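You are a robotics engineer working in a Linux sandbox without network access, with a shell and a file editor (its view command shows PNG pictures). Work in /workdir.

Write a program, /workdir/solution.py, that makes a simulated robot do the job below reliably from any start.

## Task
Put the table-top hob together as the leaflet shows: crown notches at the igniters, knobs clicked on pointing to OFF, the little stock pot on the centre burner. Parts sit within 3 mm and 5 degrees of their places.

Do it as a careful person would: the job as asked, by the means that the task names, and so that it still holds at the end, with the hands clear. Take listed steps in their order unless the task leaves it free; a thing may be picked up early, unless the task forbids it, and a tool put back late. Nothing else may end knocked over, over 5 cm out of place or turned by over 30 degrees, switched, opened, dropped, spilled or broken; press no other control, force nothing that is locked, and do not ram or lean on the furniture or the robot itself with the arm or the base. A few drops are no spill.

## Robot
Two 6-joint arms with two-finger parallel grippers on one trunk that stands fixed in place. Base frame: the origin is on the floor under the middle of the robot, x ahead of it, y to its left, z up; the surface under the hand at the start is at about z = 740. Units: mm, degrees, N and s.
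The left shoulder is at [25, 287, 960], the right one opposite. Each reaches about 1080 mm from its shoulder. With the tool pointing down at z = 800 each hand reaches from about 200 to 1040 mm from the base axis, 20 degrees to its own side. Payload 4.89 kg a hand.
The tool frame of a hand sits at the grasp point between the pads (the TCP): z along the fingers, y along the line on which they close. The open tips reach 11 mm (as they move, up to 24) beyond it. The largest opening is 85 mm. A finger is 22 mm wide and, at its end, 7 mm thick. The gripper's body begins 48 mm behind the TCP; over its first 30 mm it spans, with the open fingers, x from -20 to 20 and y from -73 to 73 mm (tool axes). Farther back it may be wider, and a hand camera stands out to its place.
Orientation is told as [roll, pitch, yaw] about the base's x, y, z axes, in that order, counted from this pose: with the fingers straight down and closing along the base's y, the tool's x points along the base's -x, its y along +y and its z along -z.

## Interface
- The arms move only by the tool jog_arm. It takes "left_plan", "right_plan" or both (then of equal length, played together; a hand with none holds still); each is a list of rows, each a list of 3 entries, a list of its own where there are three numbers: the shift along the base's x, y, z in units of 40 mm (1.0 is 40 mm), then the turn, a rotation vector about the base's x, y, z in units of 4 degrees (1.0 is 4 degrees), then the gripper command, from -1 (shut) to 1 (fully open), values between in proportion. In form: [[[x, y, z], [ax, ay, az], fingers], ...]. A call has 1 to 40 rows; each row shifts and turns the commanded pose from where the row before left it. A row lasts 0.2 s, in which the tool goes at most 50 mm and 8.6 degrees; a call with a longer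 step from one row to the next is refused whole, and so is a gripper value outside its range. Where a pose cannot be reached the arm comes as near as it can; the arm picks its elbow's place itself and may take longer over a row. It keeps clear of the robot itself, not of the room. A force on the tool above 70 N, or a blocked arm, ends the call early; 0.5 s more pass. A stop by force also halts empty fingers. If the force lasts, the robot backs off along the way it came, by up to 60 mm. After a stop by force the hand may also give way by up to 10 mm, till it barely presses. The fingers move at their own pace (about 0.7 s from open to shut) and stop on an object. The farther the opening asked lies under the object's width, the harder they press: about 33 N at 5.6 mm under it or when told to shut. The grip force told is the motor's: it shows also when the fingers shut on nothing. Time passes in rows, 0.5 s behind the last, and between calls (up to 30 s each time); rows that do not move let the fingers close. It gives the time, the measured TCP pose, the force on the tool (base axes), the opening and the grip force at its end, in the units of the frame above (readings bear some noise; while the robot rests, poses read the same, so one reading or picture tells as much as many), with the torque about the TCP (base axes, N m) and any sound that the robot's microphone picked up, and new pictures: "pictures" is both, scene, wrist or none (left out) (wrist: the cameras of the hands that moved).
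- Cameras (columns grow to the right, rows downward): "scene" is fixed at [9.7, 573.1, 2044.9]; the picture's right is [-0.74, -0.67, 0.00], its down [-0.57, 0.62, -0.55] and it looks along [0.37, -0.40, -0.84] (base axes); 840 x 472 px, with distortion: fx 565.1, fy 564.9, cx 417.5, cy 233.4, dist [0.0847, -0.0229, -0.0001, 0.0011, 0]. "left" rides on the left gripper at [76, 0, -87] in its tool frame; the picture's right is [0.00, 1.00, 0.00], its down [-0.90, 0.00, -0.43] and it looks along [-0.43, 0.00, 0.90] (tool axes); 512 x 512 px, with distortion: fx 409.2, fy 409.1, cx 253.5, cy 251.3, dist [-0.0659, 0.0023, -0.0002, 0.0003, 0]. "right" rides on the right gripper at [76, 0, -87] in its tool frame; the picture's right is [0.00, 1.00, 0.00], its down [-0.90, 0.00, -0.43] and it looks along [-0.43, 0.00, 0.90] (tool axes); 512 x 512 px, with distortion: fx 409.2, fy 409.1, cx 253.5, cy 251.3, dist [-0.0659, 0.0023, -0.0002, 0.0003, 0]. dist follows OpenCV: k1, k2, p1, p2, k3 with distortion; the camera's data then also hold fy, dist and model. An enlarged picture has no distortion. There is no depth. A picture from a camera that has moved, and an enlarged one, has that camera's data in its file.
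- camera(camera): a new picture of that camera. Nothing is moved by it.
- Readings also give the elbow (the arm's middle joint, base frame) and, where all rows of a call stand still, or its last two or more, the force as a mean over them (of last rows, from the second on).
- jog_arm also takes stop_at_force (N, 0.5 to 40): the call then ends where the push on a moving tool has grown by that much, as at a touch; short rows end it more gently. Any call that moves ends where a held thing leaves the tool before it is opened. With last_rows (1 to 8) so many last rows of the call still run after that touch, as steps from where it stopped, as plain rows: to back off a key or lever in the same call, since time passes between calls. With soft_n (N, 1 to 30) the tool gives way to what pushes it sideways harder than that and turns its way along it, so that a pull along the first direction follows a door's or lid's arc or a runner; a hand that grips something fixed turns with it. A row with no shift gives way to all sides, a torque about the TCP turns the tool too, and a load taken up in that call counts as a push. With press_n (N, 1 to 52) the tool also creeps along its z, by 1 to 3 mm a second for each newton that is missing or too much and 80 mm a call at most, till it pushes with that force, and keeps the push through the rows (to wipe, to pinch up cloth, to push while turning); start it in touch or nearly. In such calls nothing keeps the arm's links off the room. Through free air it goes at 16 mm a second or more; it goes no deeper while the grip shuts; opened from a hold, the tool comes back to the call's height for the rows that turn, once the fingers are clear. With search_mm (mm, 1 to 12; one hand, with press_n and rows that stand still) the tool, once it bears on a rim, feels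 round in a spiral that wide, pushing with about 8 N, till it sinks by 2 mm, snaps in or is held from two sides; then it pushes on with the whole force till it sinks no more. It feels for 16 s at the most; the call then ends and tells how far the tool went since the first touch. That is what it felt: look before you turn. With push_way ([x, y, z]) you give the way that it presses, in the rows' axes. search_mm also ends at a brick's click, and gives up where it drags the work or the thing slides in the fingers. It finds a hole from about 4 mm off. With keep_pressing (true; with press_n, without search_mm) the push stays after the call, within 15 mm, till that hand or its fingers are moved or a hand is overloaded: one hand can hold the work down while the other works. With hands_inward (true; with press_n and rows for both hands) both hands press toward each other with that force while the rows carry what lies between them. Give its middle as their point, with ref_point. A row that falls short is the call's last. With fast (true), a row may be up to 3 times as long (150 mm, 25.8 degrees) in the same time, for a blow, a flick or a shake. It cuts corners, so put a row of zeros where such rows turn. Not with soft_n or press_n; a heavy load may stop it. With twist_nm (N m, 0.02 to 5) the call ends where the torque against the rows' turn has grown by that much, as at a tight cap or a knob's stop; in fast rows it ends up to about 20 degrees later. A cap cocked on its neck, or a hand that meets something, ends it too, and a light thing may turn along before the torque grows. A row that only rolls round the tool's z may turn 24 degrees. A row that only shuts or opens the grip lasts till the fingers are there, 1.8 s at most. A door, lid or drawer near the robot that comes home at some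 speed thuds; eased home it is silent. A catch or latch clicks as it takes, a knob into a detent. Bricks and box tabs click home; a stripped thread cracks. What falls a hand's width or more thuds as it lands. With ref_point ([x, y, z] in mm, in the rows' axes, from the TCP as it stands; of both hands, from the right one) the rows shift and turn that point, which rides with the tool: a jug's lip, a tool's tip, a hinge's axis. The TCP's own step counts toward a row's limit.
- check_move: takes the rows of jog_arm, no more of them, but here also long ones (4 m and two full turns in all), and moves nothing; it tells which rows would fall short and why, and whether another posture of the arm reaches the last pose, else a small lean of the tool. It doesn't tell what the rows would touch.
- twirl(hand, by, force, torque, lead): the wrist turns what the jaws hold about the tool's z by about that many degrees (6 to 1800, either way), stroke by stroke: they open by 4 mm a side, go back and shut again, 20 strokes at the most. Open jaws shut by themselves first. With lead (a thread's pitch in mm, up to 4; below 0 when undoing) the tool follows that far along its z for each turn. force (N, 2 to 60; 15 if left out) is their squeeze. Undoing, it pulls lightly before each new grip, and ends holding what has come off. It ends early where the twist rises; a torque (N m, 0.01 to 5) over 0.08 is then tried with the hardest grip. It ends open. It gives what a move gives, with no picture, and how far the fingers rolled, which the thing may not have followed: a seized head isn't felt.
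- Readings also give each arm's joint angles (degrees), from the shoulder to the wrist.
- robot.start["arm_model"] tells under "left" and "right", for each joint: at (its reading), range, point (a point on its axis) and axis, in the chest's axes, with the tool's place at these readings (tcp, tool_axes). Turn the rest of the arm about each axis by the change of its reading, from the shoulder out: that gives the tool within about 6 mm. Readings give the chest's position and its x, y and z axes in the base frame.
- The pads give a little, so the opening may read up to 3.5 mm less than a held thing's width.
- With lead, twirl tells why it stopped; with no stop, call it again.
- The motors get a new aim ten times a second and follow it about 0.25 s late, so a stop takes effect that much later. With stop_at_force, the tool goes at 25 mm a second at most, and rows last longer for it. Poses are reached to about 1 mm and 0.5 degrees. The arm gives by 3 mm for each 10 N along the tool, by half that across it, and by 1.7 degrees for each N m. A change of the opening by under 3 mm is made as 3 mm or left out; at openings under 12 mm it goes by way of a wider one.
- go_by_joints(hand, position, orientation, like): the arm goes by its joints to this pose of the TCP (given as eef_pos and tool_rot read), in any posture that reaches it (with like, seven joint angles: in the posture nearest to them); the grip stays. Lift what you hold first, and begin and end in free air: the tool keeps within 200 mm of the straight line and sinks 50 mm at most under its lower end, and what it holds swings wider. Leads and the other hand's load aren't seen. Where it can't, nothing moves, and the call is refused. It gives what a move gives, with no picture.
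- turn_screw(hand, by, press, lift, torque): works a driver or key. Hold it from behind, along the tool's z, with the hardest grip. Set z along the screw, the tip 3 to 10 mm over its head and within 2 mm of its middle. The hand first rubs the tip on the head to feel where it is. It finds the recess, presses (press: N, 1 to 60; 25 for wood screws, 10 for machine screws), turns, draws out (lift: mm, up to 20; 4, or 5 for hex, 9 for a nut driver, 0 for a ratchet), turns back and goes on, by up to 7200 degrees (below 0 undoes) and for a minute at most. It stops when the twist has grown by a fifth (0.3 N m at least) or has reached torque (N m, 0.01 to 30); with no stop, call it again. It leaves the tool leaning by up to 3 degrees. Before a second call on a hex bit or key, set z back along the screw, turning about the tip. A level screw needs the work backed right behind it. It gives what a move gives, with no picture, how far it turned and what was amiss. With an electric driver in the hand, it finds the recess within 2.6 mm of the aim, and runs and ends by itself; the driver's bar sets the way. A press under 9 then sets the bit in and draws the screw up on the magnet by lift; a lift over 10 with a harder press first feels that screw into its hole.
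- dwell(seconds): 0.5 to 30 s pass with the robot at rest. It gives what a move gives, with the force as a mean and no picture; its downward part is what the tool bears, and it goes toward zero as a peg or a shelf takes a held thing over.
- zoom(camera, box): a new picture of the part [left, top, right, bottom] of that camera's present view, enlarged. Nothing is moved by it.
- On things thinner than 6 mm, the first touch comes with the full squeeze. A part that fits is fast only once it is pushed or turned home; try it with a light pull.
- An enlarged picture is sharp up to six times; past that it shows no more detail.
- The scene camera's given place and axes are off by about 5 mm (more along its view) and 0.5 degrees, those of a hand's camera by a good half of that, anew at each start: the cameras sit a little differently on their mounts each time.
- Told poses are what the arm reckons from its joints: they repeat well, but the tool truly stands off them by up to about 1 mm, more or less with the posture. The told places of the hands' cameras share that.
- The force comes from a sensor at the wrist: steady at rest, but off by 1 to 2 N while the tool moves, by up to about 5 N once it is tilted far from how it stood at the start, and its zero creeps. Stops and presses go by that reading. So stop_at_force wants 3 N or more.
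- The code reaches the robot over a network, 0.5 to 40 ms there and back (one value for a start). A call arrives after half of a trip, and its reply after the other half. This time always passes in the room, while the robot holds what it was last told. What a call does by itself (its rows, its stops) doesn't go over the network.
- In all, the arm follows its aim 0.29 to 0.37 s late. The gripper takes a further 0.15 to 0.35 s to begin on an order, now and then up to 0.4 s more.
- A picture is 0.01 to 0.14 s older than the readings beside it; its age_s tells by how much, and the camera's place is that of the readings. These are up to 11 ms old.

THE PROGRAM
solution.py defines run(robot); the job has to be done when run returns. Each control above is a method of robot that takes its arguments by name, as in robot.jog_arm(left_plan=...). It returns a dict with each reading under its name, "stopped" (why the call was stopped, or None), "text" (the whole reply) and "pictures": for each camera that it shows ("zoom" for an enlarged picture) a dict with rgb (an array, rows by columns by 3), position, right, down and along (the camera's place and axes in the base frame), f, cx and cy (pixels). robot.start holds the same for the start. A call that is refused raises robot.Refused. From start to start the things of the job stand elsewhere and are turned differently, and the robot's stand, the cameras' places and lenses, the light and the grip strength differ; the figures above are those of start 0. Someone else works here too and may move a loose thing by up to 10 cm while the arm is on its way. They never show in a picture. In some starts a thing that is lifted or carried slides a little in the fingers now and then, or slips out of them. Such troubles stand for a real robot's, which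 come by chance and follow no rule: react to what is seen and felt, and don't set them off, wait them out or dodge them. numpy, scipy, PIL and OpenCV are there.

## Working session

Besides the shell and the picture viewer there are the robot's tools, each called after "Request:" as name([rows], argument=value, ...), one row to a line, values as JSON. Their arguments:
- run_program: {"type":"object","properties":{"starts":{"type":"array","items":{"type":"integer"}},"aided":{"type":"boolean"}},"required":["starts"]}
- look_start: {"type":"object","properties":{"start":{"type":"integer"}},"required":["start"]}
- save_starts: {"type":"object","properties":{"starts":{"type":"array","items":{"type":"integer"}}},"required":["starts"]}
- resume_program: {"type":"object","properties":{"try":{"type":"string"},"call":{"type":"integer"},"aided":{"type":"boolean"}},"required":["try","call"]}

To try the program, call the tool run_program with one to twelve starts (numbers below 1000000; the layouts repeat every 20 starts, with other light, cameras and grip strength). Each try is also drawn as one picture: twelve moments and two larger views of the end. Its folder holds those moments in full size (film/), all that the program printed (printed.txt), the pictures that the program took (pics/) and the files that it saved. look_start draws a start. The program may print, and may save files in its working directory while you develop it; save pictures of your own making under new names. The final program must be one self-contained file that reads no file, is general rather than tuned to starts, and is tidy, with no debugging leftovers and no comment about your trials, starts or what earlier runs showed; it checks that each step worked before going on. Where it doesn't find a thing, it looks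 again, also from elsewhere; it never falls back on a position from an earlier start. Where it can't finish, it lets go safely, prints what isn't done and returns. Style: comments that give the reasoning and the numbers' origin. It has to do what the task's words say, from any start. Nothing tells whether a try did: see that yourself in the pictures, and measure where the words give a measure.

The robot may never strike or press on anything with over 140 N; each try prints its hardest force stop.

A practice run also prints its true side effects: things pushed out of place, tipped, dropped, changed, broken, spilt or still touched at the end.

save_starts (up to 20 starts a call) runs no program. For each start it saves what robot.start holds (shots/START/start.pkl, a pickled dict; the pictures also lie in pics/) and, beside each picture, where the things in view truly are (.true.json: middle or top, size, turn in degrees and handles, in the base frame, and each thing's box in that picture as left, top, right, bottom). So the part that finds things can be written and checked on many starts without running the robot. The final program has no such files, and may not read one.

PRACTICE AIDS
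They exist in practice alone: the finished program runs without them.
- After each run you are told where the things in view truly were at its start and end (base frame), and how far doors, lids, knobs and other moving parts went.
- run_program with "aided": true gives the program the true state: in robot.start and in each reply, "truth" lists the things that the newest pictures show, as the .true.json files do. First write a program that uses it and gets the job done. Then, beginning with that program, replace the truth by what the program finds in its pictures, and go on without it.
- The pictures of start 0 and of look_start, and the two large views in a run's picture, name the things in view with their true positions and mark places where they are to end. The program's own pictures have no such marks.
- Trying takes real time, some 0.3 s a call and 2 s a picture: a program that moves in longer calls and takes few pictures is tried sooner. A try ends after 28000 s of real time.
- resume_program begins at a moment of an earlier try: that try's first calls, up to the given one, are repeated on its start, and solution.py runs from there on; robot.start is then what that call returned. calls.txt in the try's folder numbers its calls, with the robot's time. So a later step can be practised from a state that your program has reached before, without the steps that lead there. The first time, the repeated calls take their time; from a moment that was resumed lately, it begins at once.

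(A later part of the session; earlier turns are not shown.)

View /tmp/a.png

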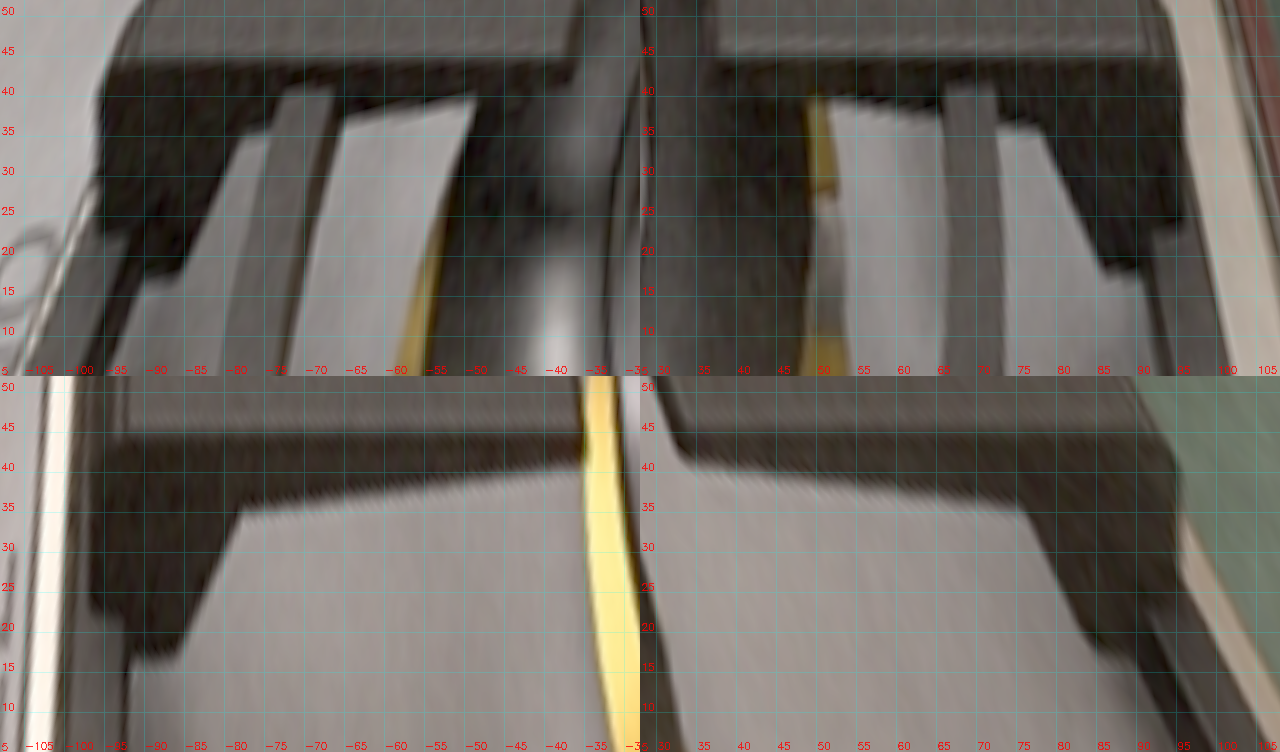

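```bash
cd /workdir; wc -l src/*.py dev/*.py; cat src/a_geom.py src/b_parts.py
```

```text
   195 src/a_geom.py
   246 src/b_parts.py
   159 src/c_vision.py
   175 src/d_arm.py
   101 src/e_find.py
   267 src/f_bench.py
   295 src/g_work.py
    16 dev/d1.py
    24 dev/d2.py
    73 dev/dv.py
    25 dev/e1.py
    24 dev/e2.py
    34 dev/e3.py
    33 dev/e4.py
    62 dev/e5.py
    49 dev/exlib.py
   108 dev/hooks.py
    13 dev/k1.py
    28 dev/k2.py
    15 dev/lay.py
    14 dev/lf.py
    13 dev/m1.py
    56 dev/m2.py
    40 dev/m3.py
    37 dev/m4.py
    19 dev/m5.py
    65 dev/m6.py
    12 dev/mont.py
    15 dev/p1.py
    26 dev/p2.py
    27 dev/resume.py
     7 dev/t1.py
  2273 total
import collections
import contextlib
import copy
import functools

import cv2
import numpy as np
from scipy.spatial.transform import Rotation

# ---------------------------------------------------------------- poses (4 x 4 matrices)


def pose(at=(0, 0, 0), yaw=0.0, pitch=0.0, roll=0.0):
    out = np.eye(4)
    out[:3, :3] = Rotation.from_euler("xyz", [roll, pitch, yaw], degrees=True).as_matrix()
    out[:3, 3] = at
    return out


def nudge(change):
    """The pose for a shift (mm) and a rotation vector (degrees), six numbers in all."""
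    out = np.eye(4)
    out[:3, :3] = Rotation.from_rotvec(change[3:], degrees=True).as_matrix()
    out[:3, 3] = change[:3]
    return out


def shifted(where, by):
    """The pose moved along the base's axes."""
    return pose(by) @ where


def inverse(where):
    return np.linalg.inv(where)


def apply(where, points):
    return np.asarray(points, float) @ where[:3, :3].T + where[:3, 3]


def turn_between(start, end):
    return Rotation.from_matrix(end[:3, :3] @ start[:3, :3].T).as_rotvec(degrees=True)


def yaw_of(where):
    return np.degrees(np.arctan2(where[1, 0] - where[0, 1], where[0, 0] + where[1, 1]))


def tilt_of(where):
    return np.degrees(np.arccos(np.clip(where[2, 2], -1, 1)))


def wrap(angle, period=360.0):
    return (angle + period / 2) % period - period / 2


def apart(a, b):
    """Level distance between two poses."""
    return float(np.hypot(*(a[:2, 3] - b[:2, 3])))


def grid(*axes):
    return np.stack(np.meshgrid(*axes, indexing="ij"), -1).reshape(-1, len(axes)).astype(float)


def span(reach, step):
    """Values from -reach to reach with zero among them."""
    count = int(round(reach / step))
    return np.arange(-count, count + 1) * step


# ---------------------------------------------------------------- shapes


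class Shape:
    """A rigid thing: points on its sharp edges, solids that hide them, and the room it takes."""

    def __init__(self):
        self.points = np.zeros((0, 3))
        self.tangents = np.zeros((0, 3))
        self.solids = []  # functions that tell which points lie inside
        self.columns = []  # functions that tell how far points lie beside or over the thing
        self.radius = self.top = 0.0
        self.key = None  # the few edges that tell which way a nearly round thing is turned

    def edge(self, points, tangents):
        self.points = np.vstack([self.points, points])
        self.tangents = np.vstack([self.tangents, np.broadcast_to(tangents, np.shape(points))])
        return self

    def line(self, start, end, step=3.0):
        start, way = np.array(start, float), np.subtract(end, start)
        length = np.linalg.norm(way)
        count = max(2, int(length / step))
        return self.edge(start + np.outer((np.arange(count) + 0.5) / count, way), way / length)

    def circle(self, radius, z, at=(0, 0), gap=0.0):
        """A level circle, left open by gap mm to either side of the +x direction."""
        count = int(np.clip(4 * radius, 32, 140))
        angle = (np.arange(count) + 0.5) * 2 * np.pi / count
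        angle = angle[(np.cos(angle) < 0) | (radius * np.abs(np.sin(angle)) >= gap)]
        cos, sin, zero = np.cos(angle), np.sin(angle), 0 * angle
        return self.edge(np.c_[at[0] + radius * cos, at[1] + radius * sin, z + zero],
                         np.c_[-sin, cos, zero])

    def body(self, inside, column, radius, top):
        self.solids.append(inside)
        self.columns.append(column)
        self.radius, self.top = max(self.radius, radius), max(self.top, top)
        return self

    def lathe(self, outline, at=(0, 0)):
        """A turned solid with this (radius, height) outline."""
        outline = np.array(outline, float)
        mask = np.zeros(np.ceil(outline.max(0)[::-1] * 5).astype(int) + 2, np.uint8)
        cv2.fillPoly(mask, [np.round(outline * 5).astype(np.int32)], 1)
        mask = cv2.erode(mask, np.ones((3, 3), np.uint8))
        ends = np.stack([outline, np.roll(outline, 1, 0)])
        inner, (outer, top) = ends[..., 0].min(0), ends.max(0).T

        def radius_of(points):
            return np.hypot(points[..., 0] - at[0], points[..., 1] - at[1])

        def inside(points):
            row = np.clip(np.round(points[..., 2] * 5), -1, mask.shape[0] - 1).astype(int)
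            col = np.minimum(np.round(radius_of(points) * 5), mask.shape[1] - 1).astype(int)
            return mask[row, col] > 0

        def column(points):
            radius = radius_of(points)[:, None]
            return np.maximum(np.maximum(inner - radius, radius - outer), points[:, 2:] - top).min(1)

        return self.body(inside, column, np.hypot(*at) + outer.max(), top.max())

    def block(self, corner, other):
        low, high = np.minimum(corner, other), np.maximum(corner, other)
        return self.body(lambda p: ((p > low + 0.2) & (p < high - 0.2)).all(-1),
                         lambda p: np.maximum((low - p)[:, :2].max(1), (p - high).max(1)),
                         np.hypot(*np.maximum(-low, high)[:2]), high[2])

    def slab(self, corners, top):
        """A flat convex solid with these corners, listed anticlockwise."""
        sides = np.roll(corners, -1, 0) - corners
        normals = sides[:, ::-1] * [1, -1] / np.linalg.norm(sides, axis=1, keepdims=True)

        def column(points):
            beside = (points[..., :2] @ normals.T - (normals * corners).sum(1)).max(-1)
            return np.maximum(beside, points[..., 2] - top)

        return self.body(lambda p: column(p) < -0.2, column, np.hypot(*corners.T).max(), top)

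    def add(self, other, where=np.eye(4), edges=True):
        """Takes in another shape that stands upright at the given pose."""
        if edges:
            self.edge(apply(where, other.points), other.tangents @ where[:3, :3].T)
        back = inverse(where)
        for inside, column in zip(other.solids, other.columns):
            self.body(lambda p, test=inside: test(apply(back, p)),
                      lambda p, test=column: test(apply(back, p)),
                      other.radius + np.hypot(*where[:2, 3]), other.top + where[2, 3])
        return self

    def only(self, keep):
        """The same shape with some of its edge points."""
        other = copy.copy(self)
        other.points, other.tangents = self.points[keep], self.tangents[keep]
        return other

    def thinned(self, most):
        return self.only(np.linspace(0, len(self.points) - 1, min(most, len(self.points))).astype(int))

    def keyed(self, first):
        self.key = self.only(slice(first, None))
        return self

    def seen_from(self, eye):
        """Which edge points have a free line of sight to the eye (given in the shape's frame)."""
        ways = eye - self.points
        ways /= np.linalg.norm(ways, axis=1, keepdims=True)
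        rise = self.top - self.points[:, 2].min()
        steps = np.arange(0.6, 1.0 + rise / max(np.median(ways[:, 2]), 0.4), 0.8)
        rays = self.points[:, None] + ways[:, None] * steps[:, None]
        free = np.ones(len(ways), bool)
        for inside in self.solids:
            free[free] = ~inside(rays[free]).any(1)
        return free

    def gaps(self, points, most=30.0):
        """How far each point is from the thing. The hand comes from above, so overhangs count as solid."""
        gaps = np.full(len(points), most)
        near = np.flatnonzero((np.hypot(points[:, 0], points[:, 1]) < self.radius + most)
                              & (points[:, 2] < self.top + most))
        for column in self.columns if len(near) else ():
            gaps[near] = np.minimum(gaps[near], column(points[near]))
        return gaps


# ---------------------------------------------------------------- the kit
# All sizes are mm, measured in enlarged hand-camera pictures. A part's frame lies in the middle of
# its foot, with z up and x toward its notch or pointer. The hob's frame lies on its plate at the
# centre burner, with x toward the igniters and y toward the small burner.

TABLE = 740.0
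TRAY = 9.0  # the felt lies this far over the table
PLATE = 63.0  # and the hob's plate this far
PITCH = 167.0  # from burner to burner, and from spindle to spindle
PANEL = -145.0  # x of the spindles
NOTCH = 5.3  # half the width of a crown's notch


def cup(radius, bore, height, at=(0, 0)):
    """A burner's cup: a tube with a 4 x 3 mm cone at its foot and a 1 mm lead-in."""
    rims = [(radius + 4, 0), (radius, 3.1), (radius, height), (bore + 1, height), (bore, height - 1)]
    shape = Shape().lathe(rims + [(bore, 0)], at)
    for r, z in rims:
        shape.circle(r, z, at)
    return shape


def collar():
    """The black collar with the spindle on it."""
    rims = [(11.95, 0), (11.95, 7.8), (11, 8.8), (2, 19)]
    shape = Shape().lathe([(0, 0)] + rims[:3] + [(3, 8.8), (3, 17.5), (2, 19), (0, 19)])
    for r, z in rims:
        shape.circle(r, z)
    return shape


def bar(shape, corner, other, lower_edges=True, step=4.0):
    """Adds a level bar and its long edges."""
    (x0, y0, z0), (x1, y1, z1) = corner, other
    for z in (z0, z1) if lower_edges else (z1,):
        if abs(x1 - x0) > abs(y1 - y0):
            shape.line((x0, y0, z), (x1, y0, z), step).line((x0, y1, z), (x1, y1, z), step)
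        else:
            shape.line((x0, y0, z), (x0, y1, z), step).line((x1, y0, z), (x1, y1, z), step)
    return shape.block(corner, other)


CUPS = {"small": (19, 14, 10, (0, PITCH)), "medium": (24, 19, 10, (0, -PITCH)),
        "big": (45, 40, 10, (0, 0)), "inner": (14, 9, 15, (0, 0))}
RAILS = [((-105, -250, 0), (-101.3, 250, 6)), ((101, -250, 0), (112, 250, 6))] + [
    ((-101, side * inner, 0), (101, side * outer, 6))
    for side in (-1, 1) for inner, outer in ((91, 94.8), (238.6, 250))]
SPINDLES = [pose((PANEL, side * PITCH, 0)) for side in (1, 0, -1)]


def hob_shape():
    shape = Shape().block((-177.5, -250, -PLATE), (112, 250, 0))
    for name, (radius, _, _, (x, y)) in CUPS.items():
        shape.add(cup(*CUPS[name]))
        if name != "inner":
            shape.lathe([(0, 0), (2.5, 0), (2.5, 18.5), (0, 18.5)], (x + radius + 6, y))  # the igniter
    for where in SPINDLES:
        shape.add(collar(), where)
    for rail in RAILS:
        bar(shape, *rail, step=10.0)
    return shape.line((-177.5, -245, 0), (-177.5, 245, 0), 8.0)


def leaflet_shape():
    """The room to leave for the leaflet, which leans back by 30 degrees behind the grates."""
    shape = Shape()
    for rise in range(0, 300, 50):
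        shape.block((365 + 0.55 * rise, -260, -PLATE), (600, 260, rise + 50 - PLATE))
    return shape


def crown_shape(spigot, bore, head, skirt=None, recess=None):
    """A 19 mm high crown: 6 mm of spigot, then the skirt with its notch, then the head."""
    mouth = recess or bore
    outer = [(skirt, 5.8), (skirt, 8), (head, 9.2)] if skirt else [(head, 6)]
    top = [(head - 0.15, 18.8), (mouth + 1, 19), (mouth, 18)]
    floor = [(recess, 10), (bore, 10)] if recess else []
    shape = Shape().lathe([(bore, 0), (spigot, 0), (spigot, 6)] + outer + top + floor)
    for r, z in outer:
        shape.circle(r, z, gap=NOTCH + 0.5 if skirt else 0)
    for r, z in top + floor[1:] + [(bore, 0)]:
        shape.circle(r, z)
    first = len(shape.points)
    for y in (-NOTCH, NOTCH) if skirt else ():
        shape.line((np.sqrt(head**2 - y**2) + 0.7, y, 9), (np.sqrt(skirt**2 - y**2) - 0.3, y, 8), 0.4)
    return shape.keyed(first) if skirt else shape


def cover_shape(radius, spigot, hole=0.0):
    """A cover: 6 mm of spigot under a slightly domed disc."""
    rims = [(radius - 0.15, 5.9), (radius, 10.7)] + ([(hole, 10.9), (hole, 0.4)] if hole else [])
    shape = Shape().lathe([(hole, 0), (spigot, 0), (spigot, 6)] + rims[:2] + [(hole, 11.2)])
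    for r, z in rims:
        shape.circle(r, z)
    return shape


def bezel_shape():
    """No edge at the foot: the wall mirrors whatever it stands on."""
    rims = [(22.5, 5.8), (21, 8), (12.45, 8), (12.45, 0.9)]
    shape = Shape().lathe([(22.5, 0)] + rims)
    for r, z in rims:
        shape.circle(r, z)
    return shape


def knob_shape():
    """A ribbed drum under a blade, whose +x half bears the dark pointer."""
    rims = [(18, 1), (18, 13), (15, 18)]
    shape = Shape().lathe([(0, 0), (17, 0)] + rims + [(0, 18)]).block((-17, -5, 17), (17, 5, 30))
    for r, z in rims:
        shape.circle(r, z)
    for angle in np.arange(16) * 22.5:
        rib = pose(yaw=angle)
        shape.edge(apply(rib, [(19, 0, 13)]), rib[:3, 1])
    for side in (-1, 1):
        shape.line((-15, side * 5, 29), (15, side * 5, 29), 1.5)
        shape.line((side * 16.9, -4, 29), (side * 16.9, 4, 29), 1.0)
        shape.line((-13, side * 5, 18), (13, side * 5, 18), 2.0)
    mark = [(1, -1.8, 30.5), (15.3, -1.8, 30.5), (15.3, 1.8, 30.5), (1, 1.8, 30.5)]
    first = len(shape.points)
    for start, end in zip(mark, mark[1:] + mark[:1]):
        shape.line(start, end, 0.7)
    return shape.keyed(first)


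def grate_bars(half, tip):
    """The frame's four bars and the four raised fingers, as pairs of corners."""
    frame, fingers = [], []
    for s in (-1, 1):
        frame += [((-98.7, s * (half - 7.3), 13.5), (98.7, s * (half - 0.2), 22.4)),
                  ((s * 91.5, 7.3 - half, 13.5), (s * 98.7, half - 7.3, 22.4))]
        fingers += [((s * tip, -3.1, 38), (s * 93.7, 3.1, 44.5)),
                    ((-3.1, s * tip, 38), (3.1, s * (half - 4.8), 44.5))]
    return frame, fingers


def grate_shape(half, tip, ringed):
    shape = Shape()
    frame, fingers = grate_bars(half, tip)
    for corners in frame:
        bar(shape, *corners)
    for corners in fingers:
        bar(shape, *corners, lower_edges=False, step=2.5)
    for s in (-tip, tip):
        shape.line((s, -2, 44.5), (s, 2, 44.5), 1.0).line((-2, s, 44.5), (2, s, 44.5), 1.0)
    if ringed:
        rims = [(66.2, 32.8), (72.3, 32.8), (72.3, 41.1), (66.2, 41.1)]
        shape.lathe(rims)
        for r, z in rims:
            shape.circle(r, z)
    return shape


def pot_shape():
    """Edges only at the rim, the floor and the handles: the wall mirrors the room."""
    rims = [(74.8, 3.4), (78.7, 124.8), (73.4, 121.9), (72, 4)]
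    shape = Shape().lathe([(0, 0), (72, 0), (74.7, 3.4), (74.7, 120), (78.6, 124.8), (77, 126),
                           (73.4, 121.9), (73.4, 4), (0, 2)])
    for r, z in rims:
        shape.circle(r, z)
    for side in (-1, 1):
        shape.block((-16, side * 103, 108), (16, side * 109, 114))
        for x in (-28, 28):
            shape.block((x - 3, side * 72, 101), (x + 3, side * 98, 107))
        for edge in (-3.4, 3.4):
            shape.line((-13, side * 106 + edge, 111), (13, side * 106 + edge, 111), 1.5)
            for x in (-28, 28):
                shape.line((x + edge, side * 80, 103), (x + edge, side * 93, 104.5), 1.5)
    return shape


class Kind:
    """A sort of part.

    period is the turn after which it looks the same (0 for any). The fingers take it where it is
    width thick, with their tips at one of the spots, which may be swung round its axis by each of
    the yaws. Its colour shows from above on the circle skin (radius, height).
    """

    def __init__(self, name, shape, period, width, spots, yaws=range(0, 360, 15), colour=None, skin=None):
        self.name, self.shape, self.period, self.colour = name, shape, period, colour
        self.width, self.spots, self.yaws = width, spots, yaws
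        self.skin = Shape().circle(*skin).points if skin else None
        self.large = shape.radius > 80


def either_side(radius, z):
    return [(0, radius, z), (0, -radius, z)]


def along_finger(radius):
    """On a grate's raised finger, right at its tip, where the weight has the least leverage."""
    return [(-radius, 0, 32), (radius, 0, 32)]


# The tips stay 2 mm over a crown's skirt. On the inner crown and the two middle covers they stay
# high, so that the fingers clear what is already there.
BIG_CROWN = Kind("big crown", crown_shape(39, 34, 49, 56), 360, 16, either_side(41, 11.5),
                 colour="brass", skin=(42, 19))
INNER_CROWN = Kind("inner crown", crown_shape(8, 4.5, 16.5, recess=11), 0, 33.2, [(0, 0, 10.5)],
                   colour="brass", skin=(14, 19))
MEDIUM_CROWN = Kind("medium crown", crown_shape(18, 14.5, 26.9, 32.5, 21), 360, 53.6, [(0, 0, 11.5)],
                    colour="brass", skin=(24.5, 19))
SMALL_CROWN = Kind("small crown", crown_shape(13, 9.5, 21.9, 29, 16), 360, 43.6, [(0, 0, 11.5)],
                   colour="brass", skin=(19.5, 19))
RING_COVER = Kind("ring cover", cover_shape(51, 33, 30), 0, 22, either_side(40, 5.8),
                  colour="black", skin=(42, 11))
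INNER_COVER = Kind("inner cover", cover_shape(19, 10), 0, 38, [(0, 0, 6)], colour="black", skin=(14, 11))
MEDIUM_COVER = Kind("medium cover", cover_shape(29, 20), 0, 57.6, [(0, 0, 4)], colour="black", skin=(24, 11))
SMALL_COVER = Kind("small cover", cover_shape(24, 15), 0, 48, [(0, 0, 4)], colour="black", skin=(19, 11))
CENTRE_GRATE = Kind("centre grate", grate_shape(89, 37.4, True), 180, 6.5, along_finger(48), range(0, 360, 90))
SIDE_GRATE = Kind("side grate", grate_shape(70, 34.3, False), 180, 6.5, along_finger(45), range(0, 360, 90))
BEZEL = Kind("bezel", bezel_shape(), 0, 45.4, [(0, 0, 2)], colour="steel", skin=(17, 8))
KNOB = Kind("knob", knob_shape(), 360, 10, [(0, 0, 19.5)], (0, 180), "brass", (12, 20))
POT = Kind("pot", pot_shape(), 180, 6.5, either_side(71.5, 93),
           [side + swing for side in (90, 270) for swing in range(-40, 41, 20)])


class Seat:
    """Where a part belongs on the hob, and the landmark under it that shows the exact spot."""

    def __init__(self, name, kind, x, y, z, *landmarks):
        self.name, self.kind, self.at = name, kind, pose((x, y, z))
        self.landmark = Shape() if landmarks else None
        for shape, height in landmarks:
            self.landmark.add(shape, pose((0, 0, height - z)))
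        self.thing = None


def seats():
    """In the leaflet's order. A spigot sinks 6 mm into the cup or crown under it."""
    crowns, covers = [], []
    for size, crown, cover in (("big", BIG_CROWN, RING_COVER), ("inner", INNER_CROWN, INNER_COVER),
                               ("medium", MEDIUM_CROWN, MEDIUM_COVER), ("small", SMALL_CROWN, SMALL_COVER)):
        radius, bore, height, (x, y) = CUPS[size]
        crowns.append(Seat(crown.name, crown, x, y, height - 6, (cup(radius, bore, height), 0)))
        covers.append(Seat(cover.name, cover, x, y, height + 7, (crown.shape, height - 6)))
    sides = (("left", PITCH), ("middle", 0), ("right", -PITCH))
    return (crowns + covers
            + [Seat(side + " grate", SIDE_GRATE if y else CENTRE_GRATE, 0, y, 0) for side, y in sides]
            + [Seat(side + " bezel", BEZEL, PANEL, y, 0, (collar(), 0)) for side, y in sides]
            + [Seat(side + " knob", KNOB, PANEL, y, 9, (collar(), 0), (BEZEL.shape, 0)) for side, y in sides]
            + [Seat("pot", POT, 0, 0, 45)])
```

```bash
cd /workdir; cat src/d_arm.py
```

```text
# ---------------------------------------------------------------- the arms
# A hand's frame lies at the TCP and is the one its tool_rot tells: z runs up the gripper, y along
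# the closing line, and the camera stands out toward -x.

LENS = pose((-76, 0, 87), pitch=-25.5) @ pose(yaw=90, roll=180)  # the camera in the hand's frame
FULL = 85.0  # widest opening
STILL = (np.zeros(3), np.zeros(3))


class Hitch(Exception):
    """A step didn't go as it was meant to."""


def tip_depth(opening):
    """How far the tips reach past the TCP: 11 mm when open, and they swing on 57.5 mm links."""
    return np.sqrt(57.5**2 - (opening / 2 - 5.6) ** 2) - 33.2


def hand_boxes(opening):
    """The fingers and the rest of the gripper as boxes (x, y and z ranges)."""
    half, tip = opening / 2, -tip_depth(opening)
    finger = [((-11, 11), (half, half + 7), (tip, tip + 38)),  # pad
              ((-7.5, 7.5), (half + 7, half + 14), (tip + 7, tip + 40)),  # its back
              ((-15, 15), (half - 1, half + 33), (tip + 38, tip + 62)),  # knuckle
              ((-20, 20), (half, max(half + 33, 62)), (tip + 46, 95))]  # links
    other = [(x, (-y[1], -y[0]), z) for x, y, z in finger]
    body = [((-20, 20), (-45, 45), (48, 150)), ((-38, 54), (-38, 38), (70, 150))]
    return finger + other, body + [((-96, -38), (-15, 15), (68, 110))]  # and the camera


@functools.cache
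def hand_points(opening, step):
    """Points on the gripper's surface, step mm apart at the tips and farther apart higher up."""
    points = []
    for box in sum(hand_boxes(opening), []):
        across = step if box[2][0] < 0 else 2.5 * step
        axes = [np.linspace(low, high, 2 + int((high - low) / size))
                for (low, high), size in zip(box, (across, across, 3 * across))]
        block = grid(*axes)
        points.append(block[(np.abs(block[:, :, None] - np.array(box)) < 1e-6).any((1, 2))])
    return np.vstack(points)


def viewpoint(point, distance, yaw, tilt):
    """The hand's pose that aims its camera at the point, tilted from straight down."""
    return pose(point, yaw, -tilt) @ pose((0, 0, distance), yaw=90, roll=180) @ inverse(LENS)


class Arm:
    """One arm with its camera. Every move is reckoned from the measured pose."""

    def __init__(self, robot, side):
        self.robot, self.side = robot, side
        self.sign = 1 if side == "left" else -1
        self.mount = np.eye(4)  # how the camera sits off its told place
        self.hob = None  # where this arm finds the hob; the two differ by up to a millimetre
        self.order = FULL  # the opening asked for
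        self.load = None  # the thing in the fingers
        self.held = None  # its pose in the hand's frame
        self.origin = None  # and the hand's pose when it was taken up
        self.take_in(robot.start)
        model = robot.start["arm_model"][side]
        point, axis = np.array(model["point"]), np.array(model["axis"])
        flat = point - np.outer(point @ axis[1], axis[1])  # the joints in the arm's own plane
        self.base = np.array(robot.start["chest position"]) + point[0]
        self.offset = (point[6] - point[0]) @ axis[1]
        self.links = np.linalg.norm(flat[[3, 4, 6]] - flat[[1, 3, 4]], axis=1)
        self.hand = np.linalg.norm(model["tcp"] - point[6]) + 100  # 100 mm to the wrist's centre
        self.links[2] = np.linalg.norm(np.cross(point[6] - point[5], axis[6]))

    def take_in(self, reply):
        roll, pitch, yaw = reply[self.side + "_tool_rot"]
        self.at = pose(reply[self.side + "_eef_pos"], yaw, pitch, roll)
        self.opening = reply[self.side + "_grip_width"]
        self.reply = reply
        return reply

    def posture(self, where):
        """For the elbow-up posture: heading of the arm's plane, wrist roll, and spare reach."""
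        wrist = where[:3, 3] + self.hand * where[:3, 2] - self.base
        radius = max(np.hypot(*wrist[:2]), abs(self.offset) + 1)
        heading = np.arctan2(wrist[1], wrist[0]) - np.arcsin(self.offset / radius)
        across = np.array([-np.sin(heading), np.cos(heading), 0])
        outward = np.cross(across, where[:3, 2])
        outward /= np.linalg.norm(outward)
        stretch = np.linalg.norm(wrist - self.links[2] * outward - self.offset * across)
        roll = np.arctan2(-outward @ where[:3, 1], outward @ where[:3, 0])
        # Under 170 mm the elbow is folded to its stop.
        return np.degrees(heading), np.degrees(roll), min(self.links[:2].sum() - stretch, stretch - 170)

    def reaches(self, where, spare=8.0):
        """The last joint ends at 175 degrees, and a nearly straight elbow moves badly."""
        _, roll, left_over = self.posture(where)
        return abs(roll) < 162 and left_over > spare

    def spin(self, start, end):
        """The turn about the vertical between two poses, the way round that the wrist can go."""
        return sum(self.posture(end)[:2]) - sum(self.posture(start)[:2])

    def steps(self, start, end, stride):
        """Poses along a straight line, eased in and out."""
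        spin = self.spin(start, end)
        rest = turn_between(start, pose(yaw=-spin) @ end)
        way = end[:3, 3] - start[:3, 3]
        rows = max(np.linalg.norm(way) / stride, (abs(spin) + np.linalg.norm(rest)) / 8.0)
        count = int(np.ceil(rows)) + (2 if rows > 1 else 0) or 1
        pace = np.minimum(np.minimum(np.arange(count), np.arange(count)[::-1]) + 1, 3)
        poses = []
        for share in np.cumsum(pace) / pace.sum():
            where = pose(yaw=share * spin) @ nudge(np.r_[0, 0, 0, share * rest]) @ start
            where[:3, 3] = start[:3, 3] + share * way
            poses.append(where)
        return poses

    def jog(self, rows, **options):
        plan = [[[float(v) / 40 for v in shift], [float(v) / 4 for v in turn],
                 float(np.clip(2 * self.order / FULL - 1, -1, 1))] for shift, turn in rows]
        try:
            return self.take_in(self.robot.jog_arm(**{self.side + "_plan": plan}, pictures="none", **options))
        except self.robot.Refused as refusal:
            raise Hitch(f"the move was refused ({refusal})") from None

    def feel(self, *targets, stride=45.0, **options):
        """Through these poses in turn. Returns why it was stopped, or None."""
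        poses = [self.at]
        for target in targets:
            # A row of rest, since the arm runs 0.3 s behind and would cut the corner.
            poses += self.steps(poses[-1], target, stride) + [target]
        rows = [(b[:3, 3] - a[:3, 3], turn_between(a, b)) for a, b in zip(poses, poses[1:])]
        for first in range(0, len(rows), 40):
            stopped = self.jog(rows[first:first + 40], **options)["stopped"]
            if stopped:
                return stopped
        return None

    def move(self, *targets, **options):
        """The same where nothing should be in the way. After a press the aim lags, hence two goes."""
        for way in (targets, targets[-1:]):
            stopped = self.feel(*way, **options)
            if stopped:
                raise Hitch(stopped)
            if self.miss(way[-1]) < 4:
                return
        raise Hitch("the hand fell short")

    def miss(self, target):
        return np.linalg.norm(self.at[:3, 3] - target[:3, 3])

    def rise(self, by, **options):
        """Straight up or down, till something stops it."""
        return self.feel(shifted(self.at, (0, 0, by)), **options)

    def grip(self, opening):
        self.order = opening
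        self.jog([STILL] * 2)

    def picture(self, point, radius):
        """An enlarged picture that shows radius mm around the point, with the fingers masked."""
        lens = self.robot.start["pictures"][self.side]
        x, y, depth = apply(inverse(self.at @ LENS @ self.mount), point)
        side = lens["rgb"].shape[0]
        half = np.clip(lens["f"] * radius / max(depth, 1.0), side / 12, side / 2)  # sharp to 6 times
        middle = np.array([lens["cx"], lens["cy"]]) + lens["f"] * np.array([x, y]) / max(depth, 1.0)
        corner = np.round(np.clip(middle - half, 0, side - int(2 * half))).astype(int)
        box = [int(v) for v in (*corner, *(corner + int(2 * half)))]
        view = View(self.robot.zoom(camera=self.side, box=box)["pictures"]["zoom"], self.mount)
        for ranges in hand_boxes(self.opening)[0]:
            view.cover(apply(self.at, grid(*ranges)))
        return view

    def close_up(self, kind, where):
        """At 4 to 5 pixels a millimetre, which is as true as the shapes are."""
        return self.picture(apply(where, (0, 0, kind.shape.top / 2)), max(55, 1.2 * kind.shape.radius))
```

```bash
cd /workdir; cat src/f_bench.py
```

```text
# ---------------------------------------------------------------- the bench

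# Shares of a part's edges that have to show. Other things pass for up to 0.3 of a small part, and the
# hob's rails for 0.42 of a grate, so a find under SURE counts only when nothing better turns up.
SURE, LIKELY = 0.48, 0.35
STRAY = 100.0  # how far someone may move a loose thing
RELAYS = [pose((PANEL, side * PITCH / 2, 0)) for side in (1, -1)]  # bare panel between the spindles
# Middles of the patches of table that are searched, in the hob's frame, the likely ones first.
PATCHES = [(0, 400), (250, 400), (240, 100), (260, -300), (-20, -430),
           (0, 130), (0, -130), (0, 650), (300, 650), (300, -520), (-20, -600)]


class Thing:
    def __init__(self, kind, at, support):
        self.kind, self.at, self.support = kind, at, support
        self.doubted = False  # it may have moved: still an obstacle, but to be looked for again


def within_range(thing, points, margin):
    """Whether the thing could touch any of the points if it were moved."""
    shape, (x, y, z) = thing.kind.shape, thing.at[:3, 3]
    low = points[points[:, 2] < z + shape.top + margin]
    return (np.hypot(low[:, 0] - x, low[:, 1] - y) < shape.radius + STRAY).any()


def locate(arm, kind, rough, views, slack):
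    """As refine, but a part that may well lie flat on the table, a tray or the hob is taken to."""
    where, support = refine(kind, rough, views, slack)
    levels = arm.hob[2, 3] - np.array([0, PLATE - TRAY, PLATE])
    flat = pose((*where[:2, 3], levels[np.abs(levels - where[2, 3]).argmin()]), yaw_of(where))
    if tilt_of(where) < 7 and abs(flat[2, 3] - where[2, 3]) < 3:
        flat, flat_support = fit(kind.shape, flat, views, (1, 1, 0.3, 0, 0, bool(kind.period)))
        if flat_support > 0.85 * support:
            return flat, support
    return where, support


class Bench:
    """Knows what is where, and takes the hands about without touching any of it."""

    def __init__(self, robot):
        self.arms = [Arm(robot, "left"), Arm(robot, "right")]
        self.seats = seats()
        self.hob_shape, self.leaflet = hob_shape(), leaflet_shape()
        self.hob = None
        self.things, self.trays = [], []
        self.mishaps = []  # poses in which a hand had trouble
        self.busy = None  # the arm that is out over the table

    def unfitted(self):
        fitted = [seat.thing for seat in self.seats]
        return [thing for thing in self.things if thing not in fitted]

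    def loose(self, kind):
        return [thing for thing in self.unfitted() if thing.kind is kind and not thing.doubted]

    def lacking(self, kind):
        return sum(seat.kind is kind and not seat.thing for seat in self.seats) - len(self.loose(kind))

    def gaps(self, points, but=None, most=30.0):
        """How far each point is from everything except the table."""
        shapes = [(self.hob_shape, self.hob), (self.leaflet, self.hob)]
        shapes += [(tray, np.eye(4)) for tray in self.trays]
        shapes += [(thing.kind.shape, thing.at) for thing in self.things if thing is not but]
        return np.min([shape.gaps(apply(inverse(where), points), most) for shape, where in shapes], 0)

    def places(self, centre, radius, step):
        """A grid of points that lie on the table, the trays or the hob."""
        places = grid(span(radius, step), span(radius, step), [TABLE]) + (*centre[:2], 0)
        for tray in self.trays:
            places[tray.gaps(places) < 0, 2] = TABLE + TRAY
        x, y, _ = apply(inverse(self.hob), places).T
        places[(-178 < x) & (x < 112) & (np.abs(y) < 250), 2] = TABLE + PLATE
        return places[(x < 380) | (np.abs(y) > 250)]  # the leaflet's drawings aren't parts

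    # ------------------------------------------------------------ getting about

    def lifted(self, arm, start, end, margin):
        """Both poses, raised till the hand and its load pass between them with margin mm to spare."""
        points = hand_points(round(max(arm.opening, arm.order)), 8)
        if arm.load:
            shape = arm.load.kind.shape
            underside = shape.thinned(150).points * (1, 1, 0)
            points = np.vstack([points, apply(arm.held, underside)])
        far = np.linalg.norm((end - start)[:3, 3]) > 80
        strays = [thing for thing in self.unfitted() if thing is not arm.load and far]
        for level in min(start[2, 3], end[2, 3]) + np.arange(0, 300, 6):
            ends = [shifted(where, (0, 0, max(0, level - where[2, 3]))) for where in (start, end)]
            swept = np.vstack([apply(where, points) for where in [ends[0]] + arm.steps(*ends, 15)])
            if (swept[:, 2].min() > TABLE + margin and self.gaps(swept, arm.load, margin).min() >= margin
                    and not any(within_range(thing, swept, margin) for thing in strays)):
                break
        return ends

    def travel(self, arm, target):
        """Up, across and down. A load is carried low and gently, in case it should slip."""
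        if self.busy not in (None, arm):
            self.park(self.busy)
        self.busy = arm
        margin, stride = (25, 45) if not arm.load else (12, 20 if arm.load.kind.large else 30)
        start, end = self.lifted(arm, arm.at, target, margin)
        arm.move(*([start, end] if arm.miss(start) > 0.5 else [end]), stride=stride)
        if end[2, 3] > target[2, 3] + 0.5:
            arm.move(target, stride=5, stop_at_force=10)  # by feel: something may have been moved there

    def park(self, arm):
        """Beside the arm's own shoulder, 230 mm over the tallest thing and out of the other's way."""
        target = pose(arm.base + (370, 140 * arm.sign, 160))
        if self.hob is None:
            arm.move(target)
        else:
            self.travel(arm, target)
        self.busy = None

    def viewpoints(self, arm, point, distance):
        """One steep look at the point, and a second from at least 30 degrees off with a free view."""
        options = []
        for yaw, tilt in grid(np.arange(0, 360, 20), np.arange(10, 51, 5)):
            where = viewpoint(point, distance, yaw, tilt)
            if arm.reaches(where, 25):
                options.append((tilt + 0.05 * abs(arm.posture(where)[1]), where))
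        chosen = []
        for _, where in sorted(options, key=lambda option: option[0]):
            eye = where @ LENS
            if chosen and eye[:3, 2] @ (chosen[0] @ LENS)[:3, 2] > np.cos(np.radians(32)):
                continue
            sight = point + np.outer(np.linspace(0.25, 1, 20), eye[:3, 3] - point)
            if self.gaps(apply(where, hand_points(FULL, 8))).min() >= 30 and self.gaps(sight).min() > 15:
                chosen.append(where)
            if len(chosen) == 2:
                return chosen
        return None

    def observer(self, point, distance, arm=None):
        """An arm that can see the point twice (the given one or else the nearer), and from where."""
        for choice in sorted(self.arms, key=lambda a: (a is not arm, np.linalg.norm(a.base - point))):
            looks = self.viewpoints(choice, point, distance)
            if looks:
                return choice, looks
        raise Hitch("no hand can look there")

    def look_from(self, arm, where):
        arm.order = FULL
        self.travel(arm, where)

    # ------------------------------------------------------------ the hob and the cameras

    def find_hob(self):
        arm = self.arms[0]
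        self.park(self.arms[1])
        # From 540 mm the camera takes in 600 mm of table; the first look is straight ahead.
        for x, y in ((600, 70), (600, -150), (600, 300), (800, 70), (450, 70)):
            middle = np.array([x, y, TABLE + PLATE])
            arm.move(viewpoint(middle, 540, 0, 15 if x < 700 else 30))
            view = arm.picture(middle, 999)
            poses = [pose(middle, yaw) for yaw in span(24, 3)]
            shifts = grid(span(250, 4), span(250, 4), [0])
            scores = scan(self.hob_shape, view, poses, shifts, 4, 100)
            turn, shift = np.unravel_index(scores.argmax(), scores.shape)
            where, support = fit(self.hob_shape, shifted(poses[turn], shifts[shift]), [view],
                                 (5, 5, 5, 0.3, 0.3, 2), 5)
            if support > 0.7:
                self.hob, self.busy = where, arm
                return
        raise Hitch("the hob is nowhere in sight")

    def calibrate(self, arm):
        """Finds how the camera really sits on the hand, from looks at the hob from all round."""
        views = []
        # Turning round shows the camera's shift, and the looks at both ends show the hob's yaw.
        for y, yaw, tilt in ((-120, -25, 30), (0, -10, 45), (0, 55, 30), (140, 0, 10), (100, -85, 35),
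                             (0, -140, 20)):
            point = apply(self.hob, (-50, y * arm.sign, 0))
            where = viewpoint(point, 330, yaw * arm.sign, tilt)
            if arm.reaches(where):
                self.look_from(arm, where)
                views.append(arm.picture(point, 150))
        mount_loose, hob = (3, 3, 3, 0.4, 0.4, 0.4), self.hob
        for reach in (5, 2):
            hob, support = fit(self.hob_shape, hob, views, (5, 5, 5, 0.2, 0.2, 1), reach, mount_loose)
        if support < 0.6:
            raise Hitch("the looks at the hob don't agree")
        # Pictures leave the height open by 2 mm, as much as the tips have to spare: so touch the panel.
        spot = hob @ RELAYS[arm.sign < 0] @ pose((0, 0, tip_depth(0)))
        arm.order = 0
        self.travel(arm, shifted(spot, (0, 0, 10)))
        if arm.feel(shifted(spot, (0, 0, -6)), stride=1.5, stop_at_force=3):
            hob = shifted(hob, (0, 0, np.clip(arm.at[2, 3] - spot[2, 3], -3, 3)))
        arm.move(shifted(spot, (0, 0, 40)))
        arm.hob = self.hob = fit(self.hob_shape, hob, views, (2, 2, 0, 0.1, 0.1, 1), 2, mount_loose)[0]
        arm.mount = inverse(views[0].told) @ views[0].pose

    # ------------------------------------------------------------ the parts

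    def survey(self, centre, radius, distance, rises=(0,)):
        """What may be loose parts round the centre, each measured in two close-ups.

        With rises it allows for parts that lie that much higher, on top of something.
        """
        arm, looks = self.observer(centre, distance)
        self.look_from(arm, looks[0])
        wide = arm.picture(centre, 1.3 * radius)
        self.trays += felt_patches(wide)
        guesses = []
        for kind in dict.fromkeys(seat.kind for seat in self.seats):
            if self.lacking(kind) > 0:
                step = 5 if kind.large else 2.5
                places = self.places(centre, radius, step)
                for thing in self.things:
                    if not thing.doubted and thing.kind is kind:
                        places = places[np.hypot(*(places - thing.at[:3, 3])[:, :2].T) > 12]
                places = np.vstack([places + (0, 0, rise) for rise in rises])
                count = self.lacking(kind) + len(rises) // 2
                guesses += [(kind, where) for where in candidates(kind, wide, places, step, count)]
        if not guesses:
            return []
        views = [[arm.close_up(*guess)] for guess in guesses]
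        self.look_from(arm, looks[1])
        found = []
        for (kind, where), pair in zip(guesses, views):
            pair.append(arm.close_up(kind, where))
            roughs = [where, at_depth(kind, where, pair)] if len(rises) > 1 else [where]
            found += [Thing(kind, *locate(arm, kind, rough, pair, 7 if kind.large else 5)) for rough in roughs]
        return found

    def accept(self, found, least):
        """Takes in the best finds; each replaces the nearest doubted part of its kind."""
        for new in sorted(found, key=lambda thing: -thing.support):
            if new.support > least and self.lacking(new.kind) > 0 and not self.taken(new):
                doubted = [old for old in self.things if old.doubted and old.kind is new.kind]
                if doubted:
                    self.things.remove(min(doubted, key=lambda old: apart(old.at, new.at)))
                self.things.append(new)

    def taken(self, new):
        """Whether a known part already stands where this one seems to be."""
        return any(apart(new.at, old.at) < 0.8 * (new.kind.shape.radius + old.kind.shape.radius) / 2
                   and abs(old.at[2, 3] - new.at[2, 3]) < (12 if old.kind is new.kind else 4)
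                   for old in self.things if not old.doubted and old.kind.large == new.kind.large)

    def search(self):
        """Round the places where parts were last known, then patch by patch till none is lacking."""
        patches = [(apply(self.hob, (x, y, TRAY - PLATE * (x > 120 or abs(y) > 250))), 220, (0,))
                   for x, y in PATCHES]
        found = []
        for distance in (420, 340):
            near = [(thing.at[:3, 3], 1.5 * STRAY, (0, 15, 30, 45)) for thing in self.things if thing.doubted]
            for centre, radius, rises in near + patches:
                if not any(self.lacking(seat.kind) > 0 for seat in self.seats):
                    return
                with contextlib.suppress(Hitch):
                    found += self.survey(centre, radius, distance, rises)
                self.accept(found, SURE)
            self.accept(found, LIKELY)

    def measure(self, arm, thing):
        """The pose of a part that was just put down, from two looks."""
        kind = thing.kind
        arm, looks = self.observer(apply(thing.at, (0, 0, kind.shape.top / 2)), 380 if kind.large else 260, arm)
        views = []
        for where in looks:
            self.look_from(arm, where)
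            views.append(arm.close_up(kind, thing.at))
        thing.at, thing.support = refine(kind, thing.at, views, 4)
        return arm
```

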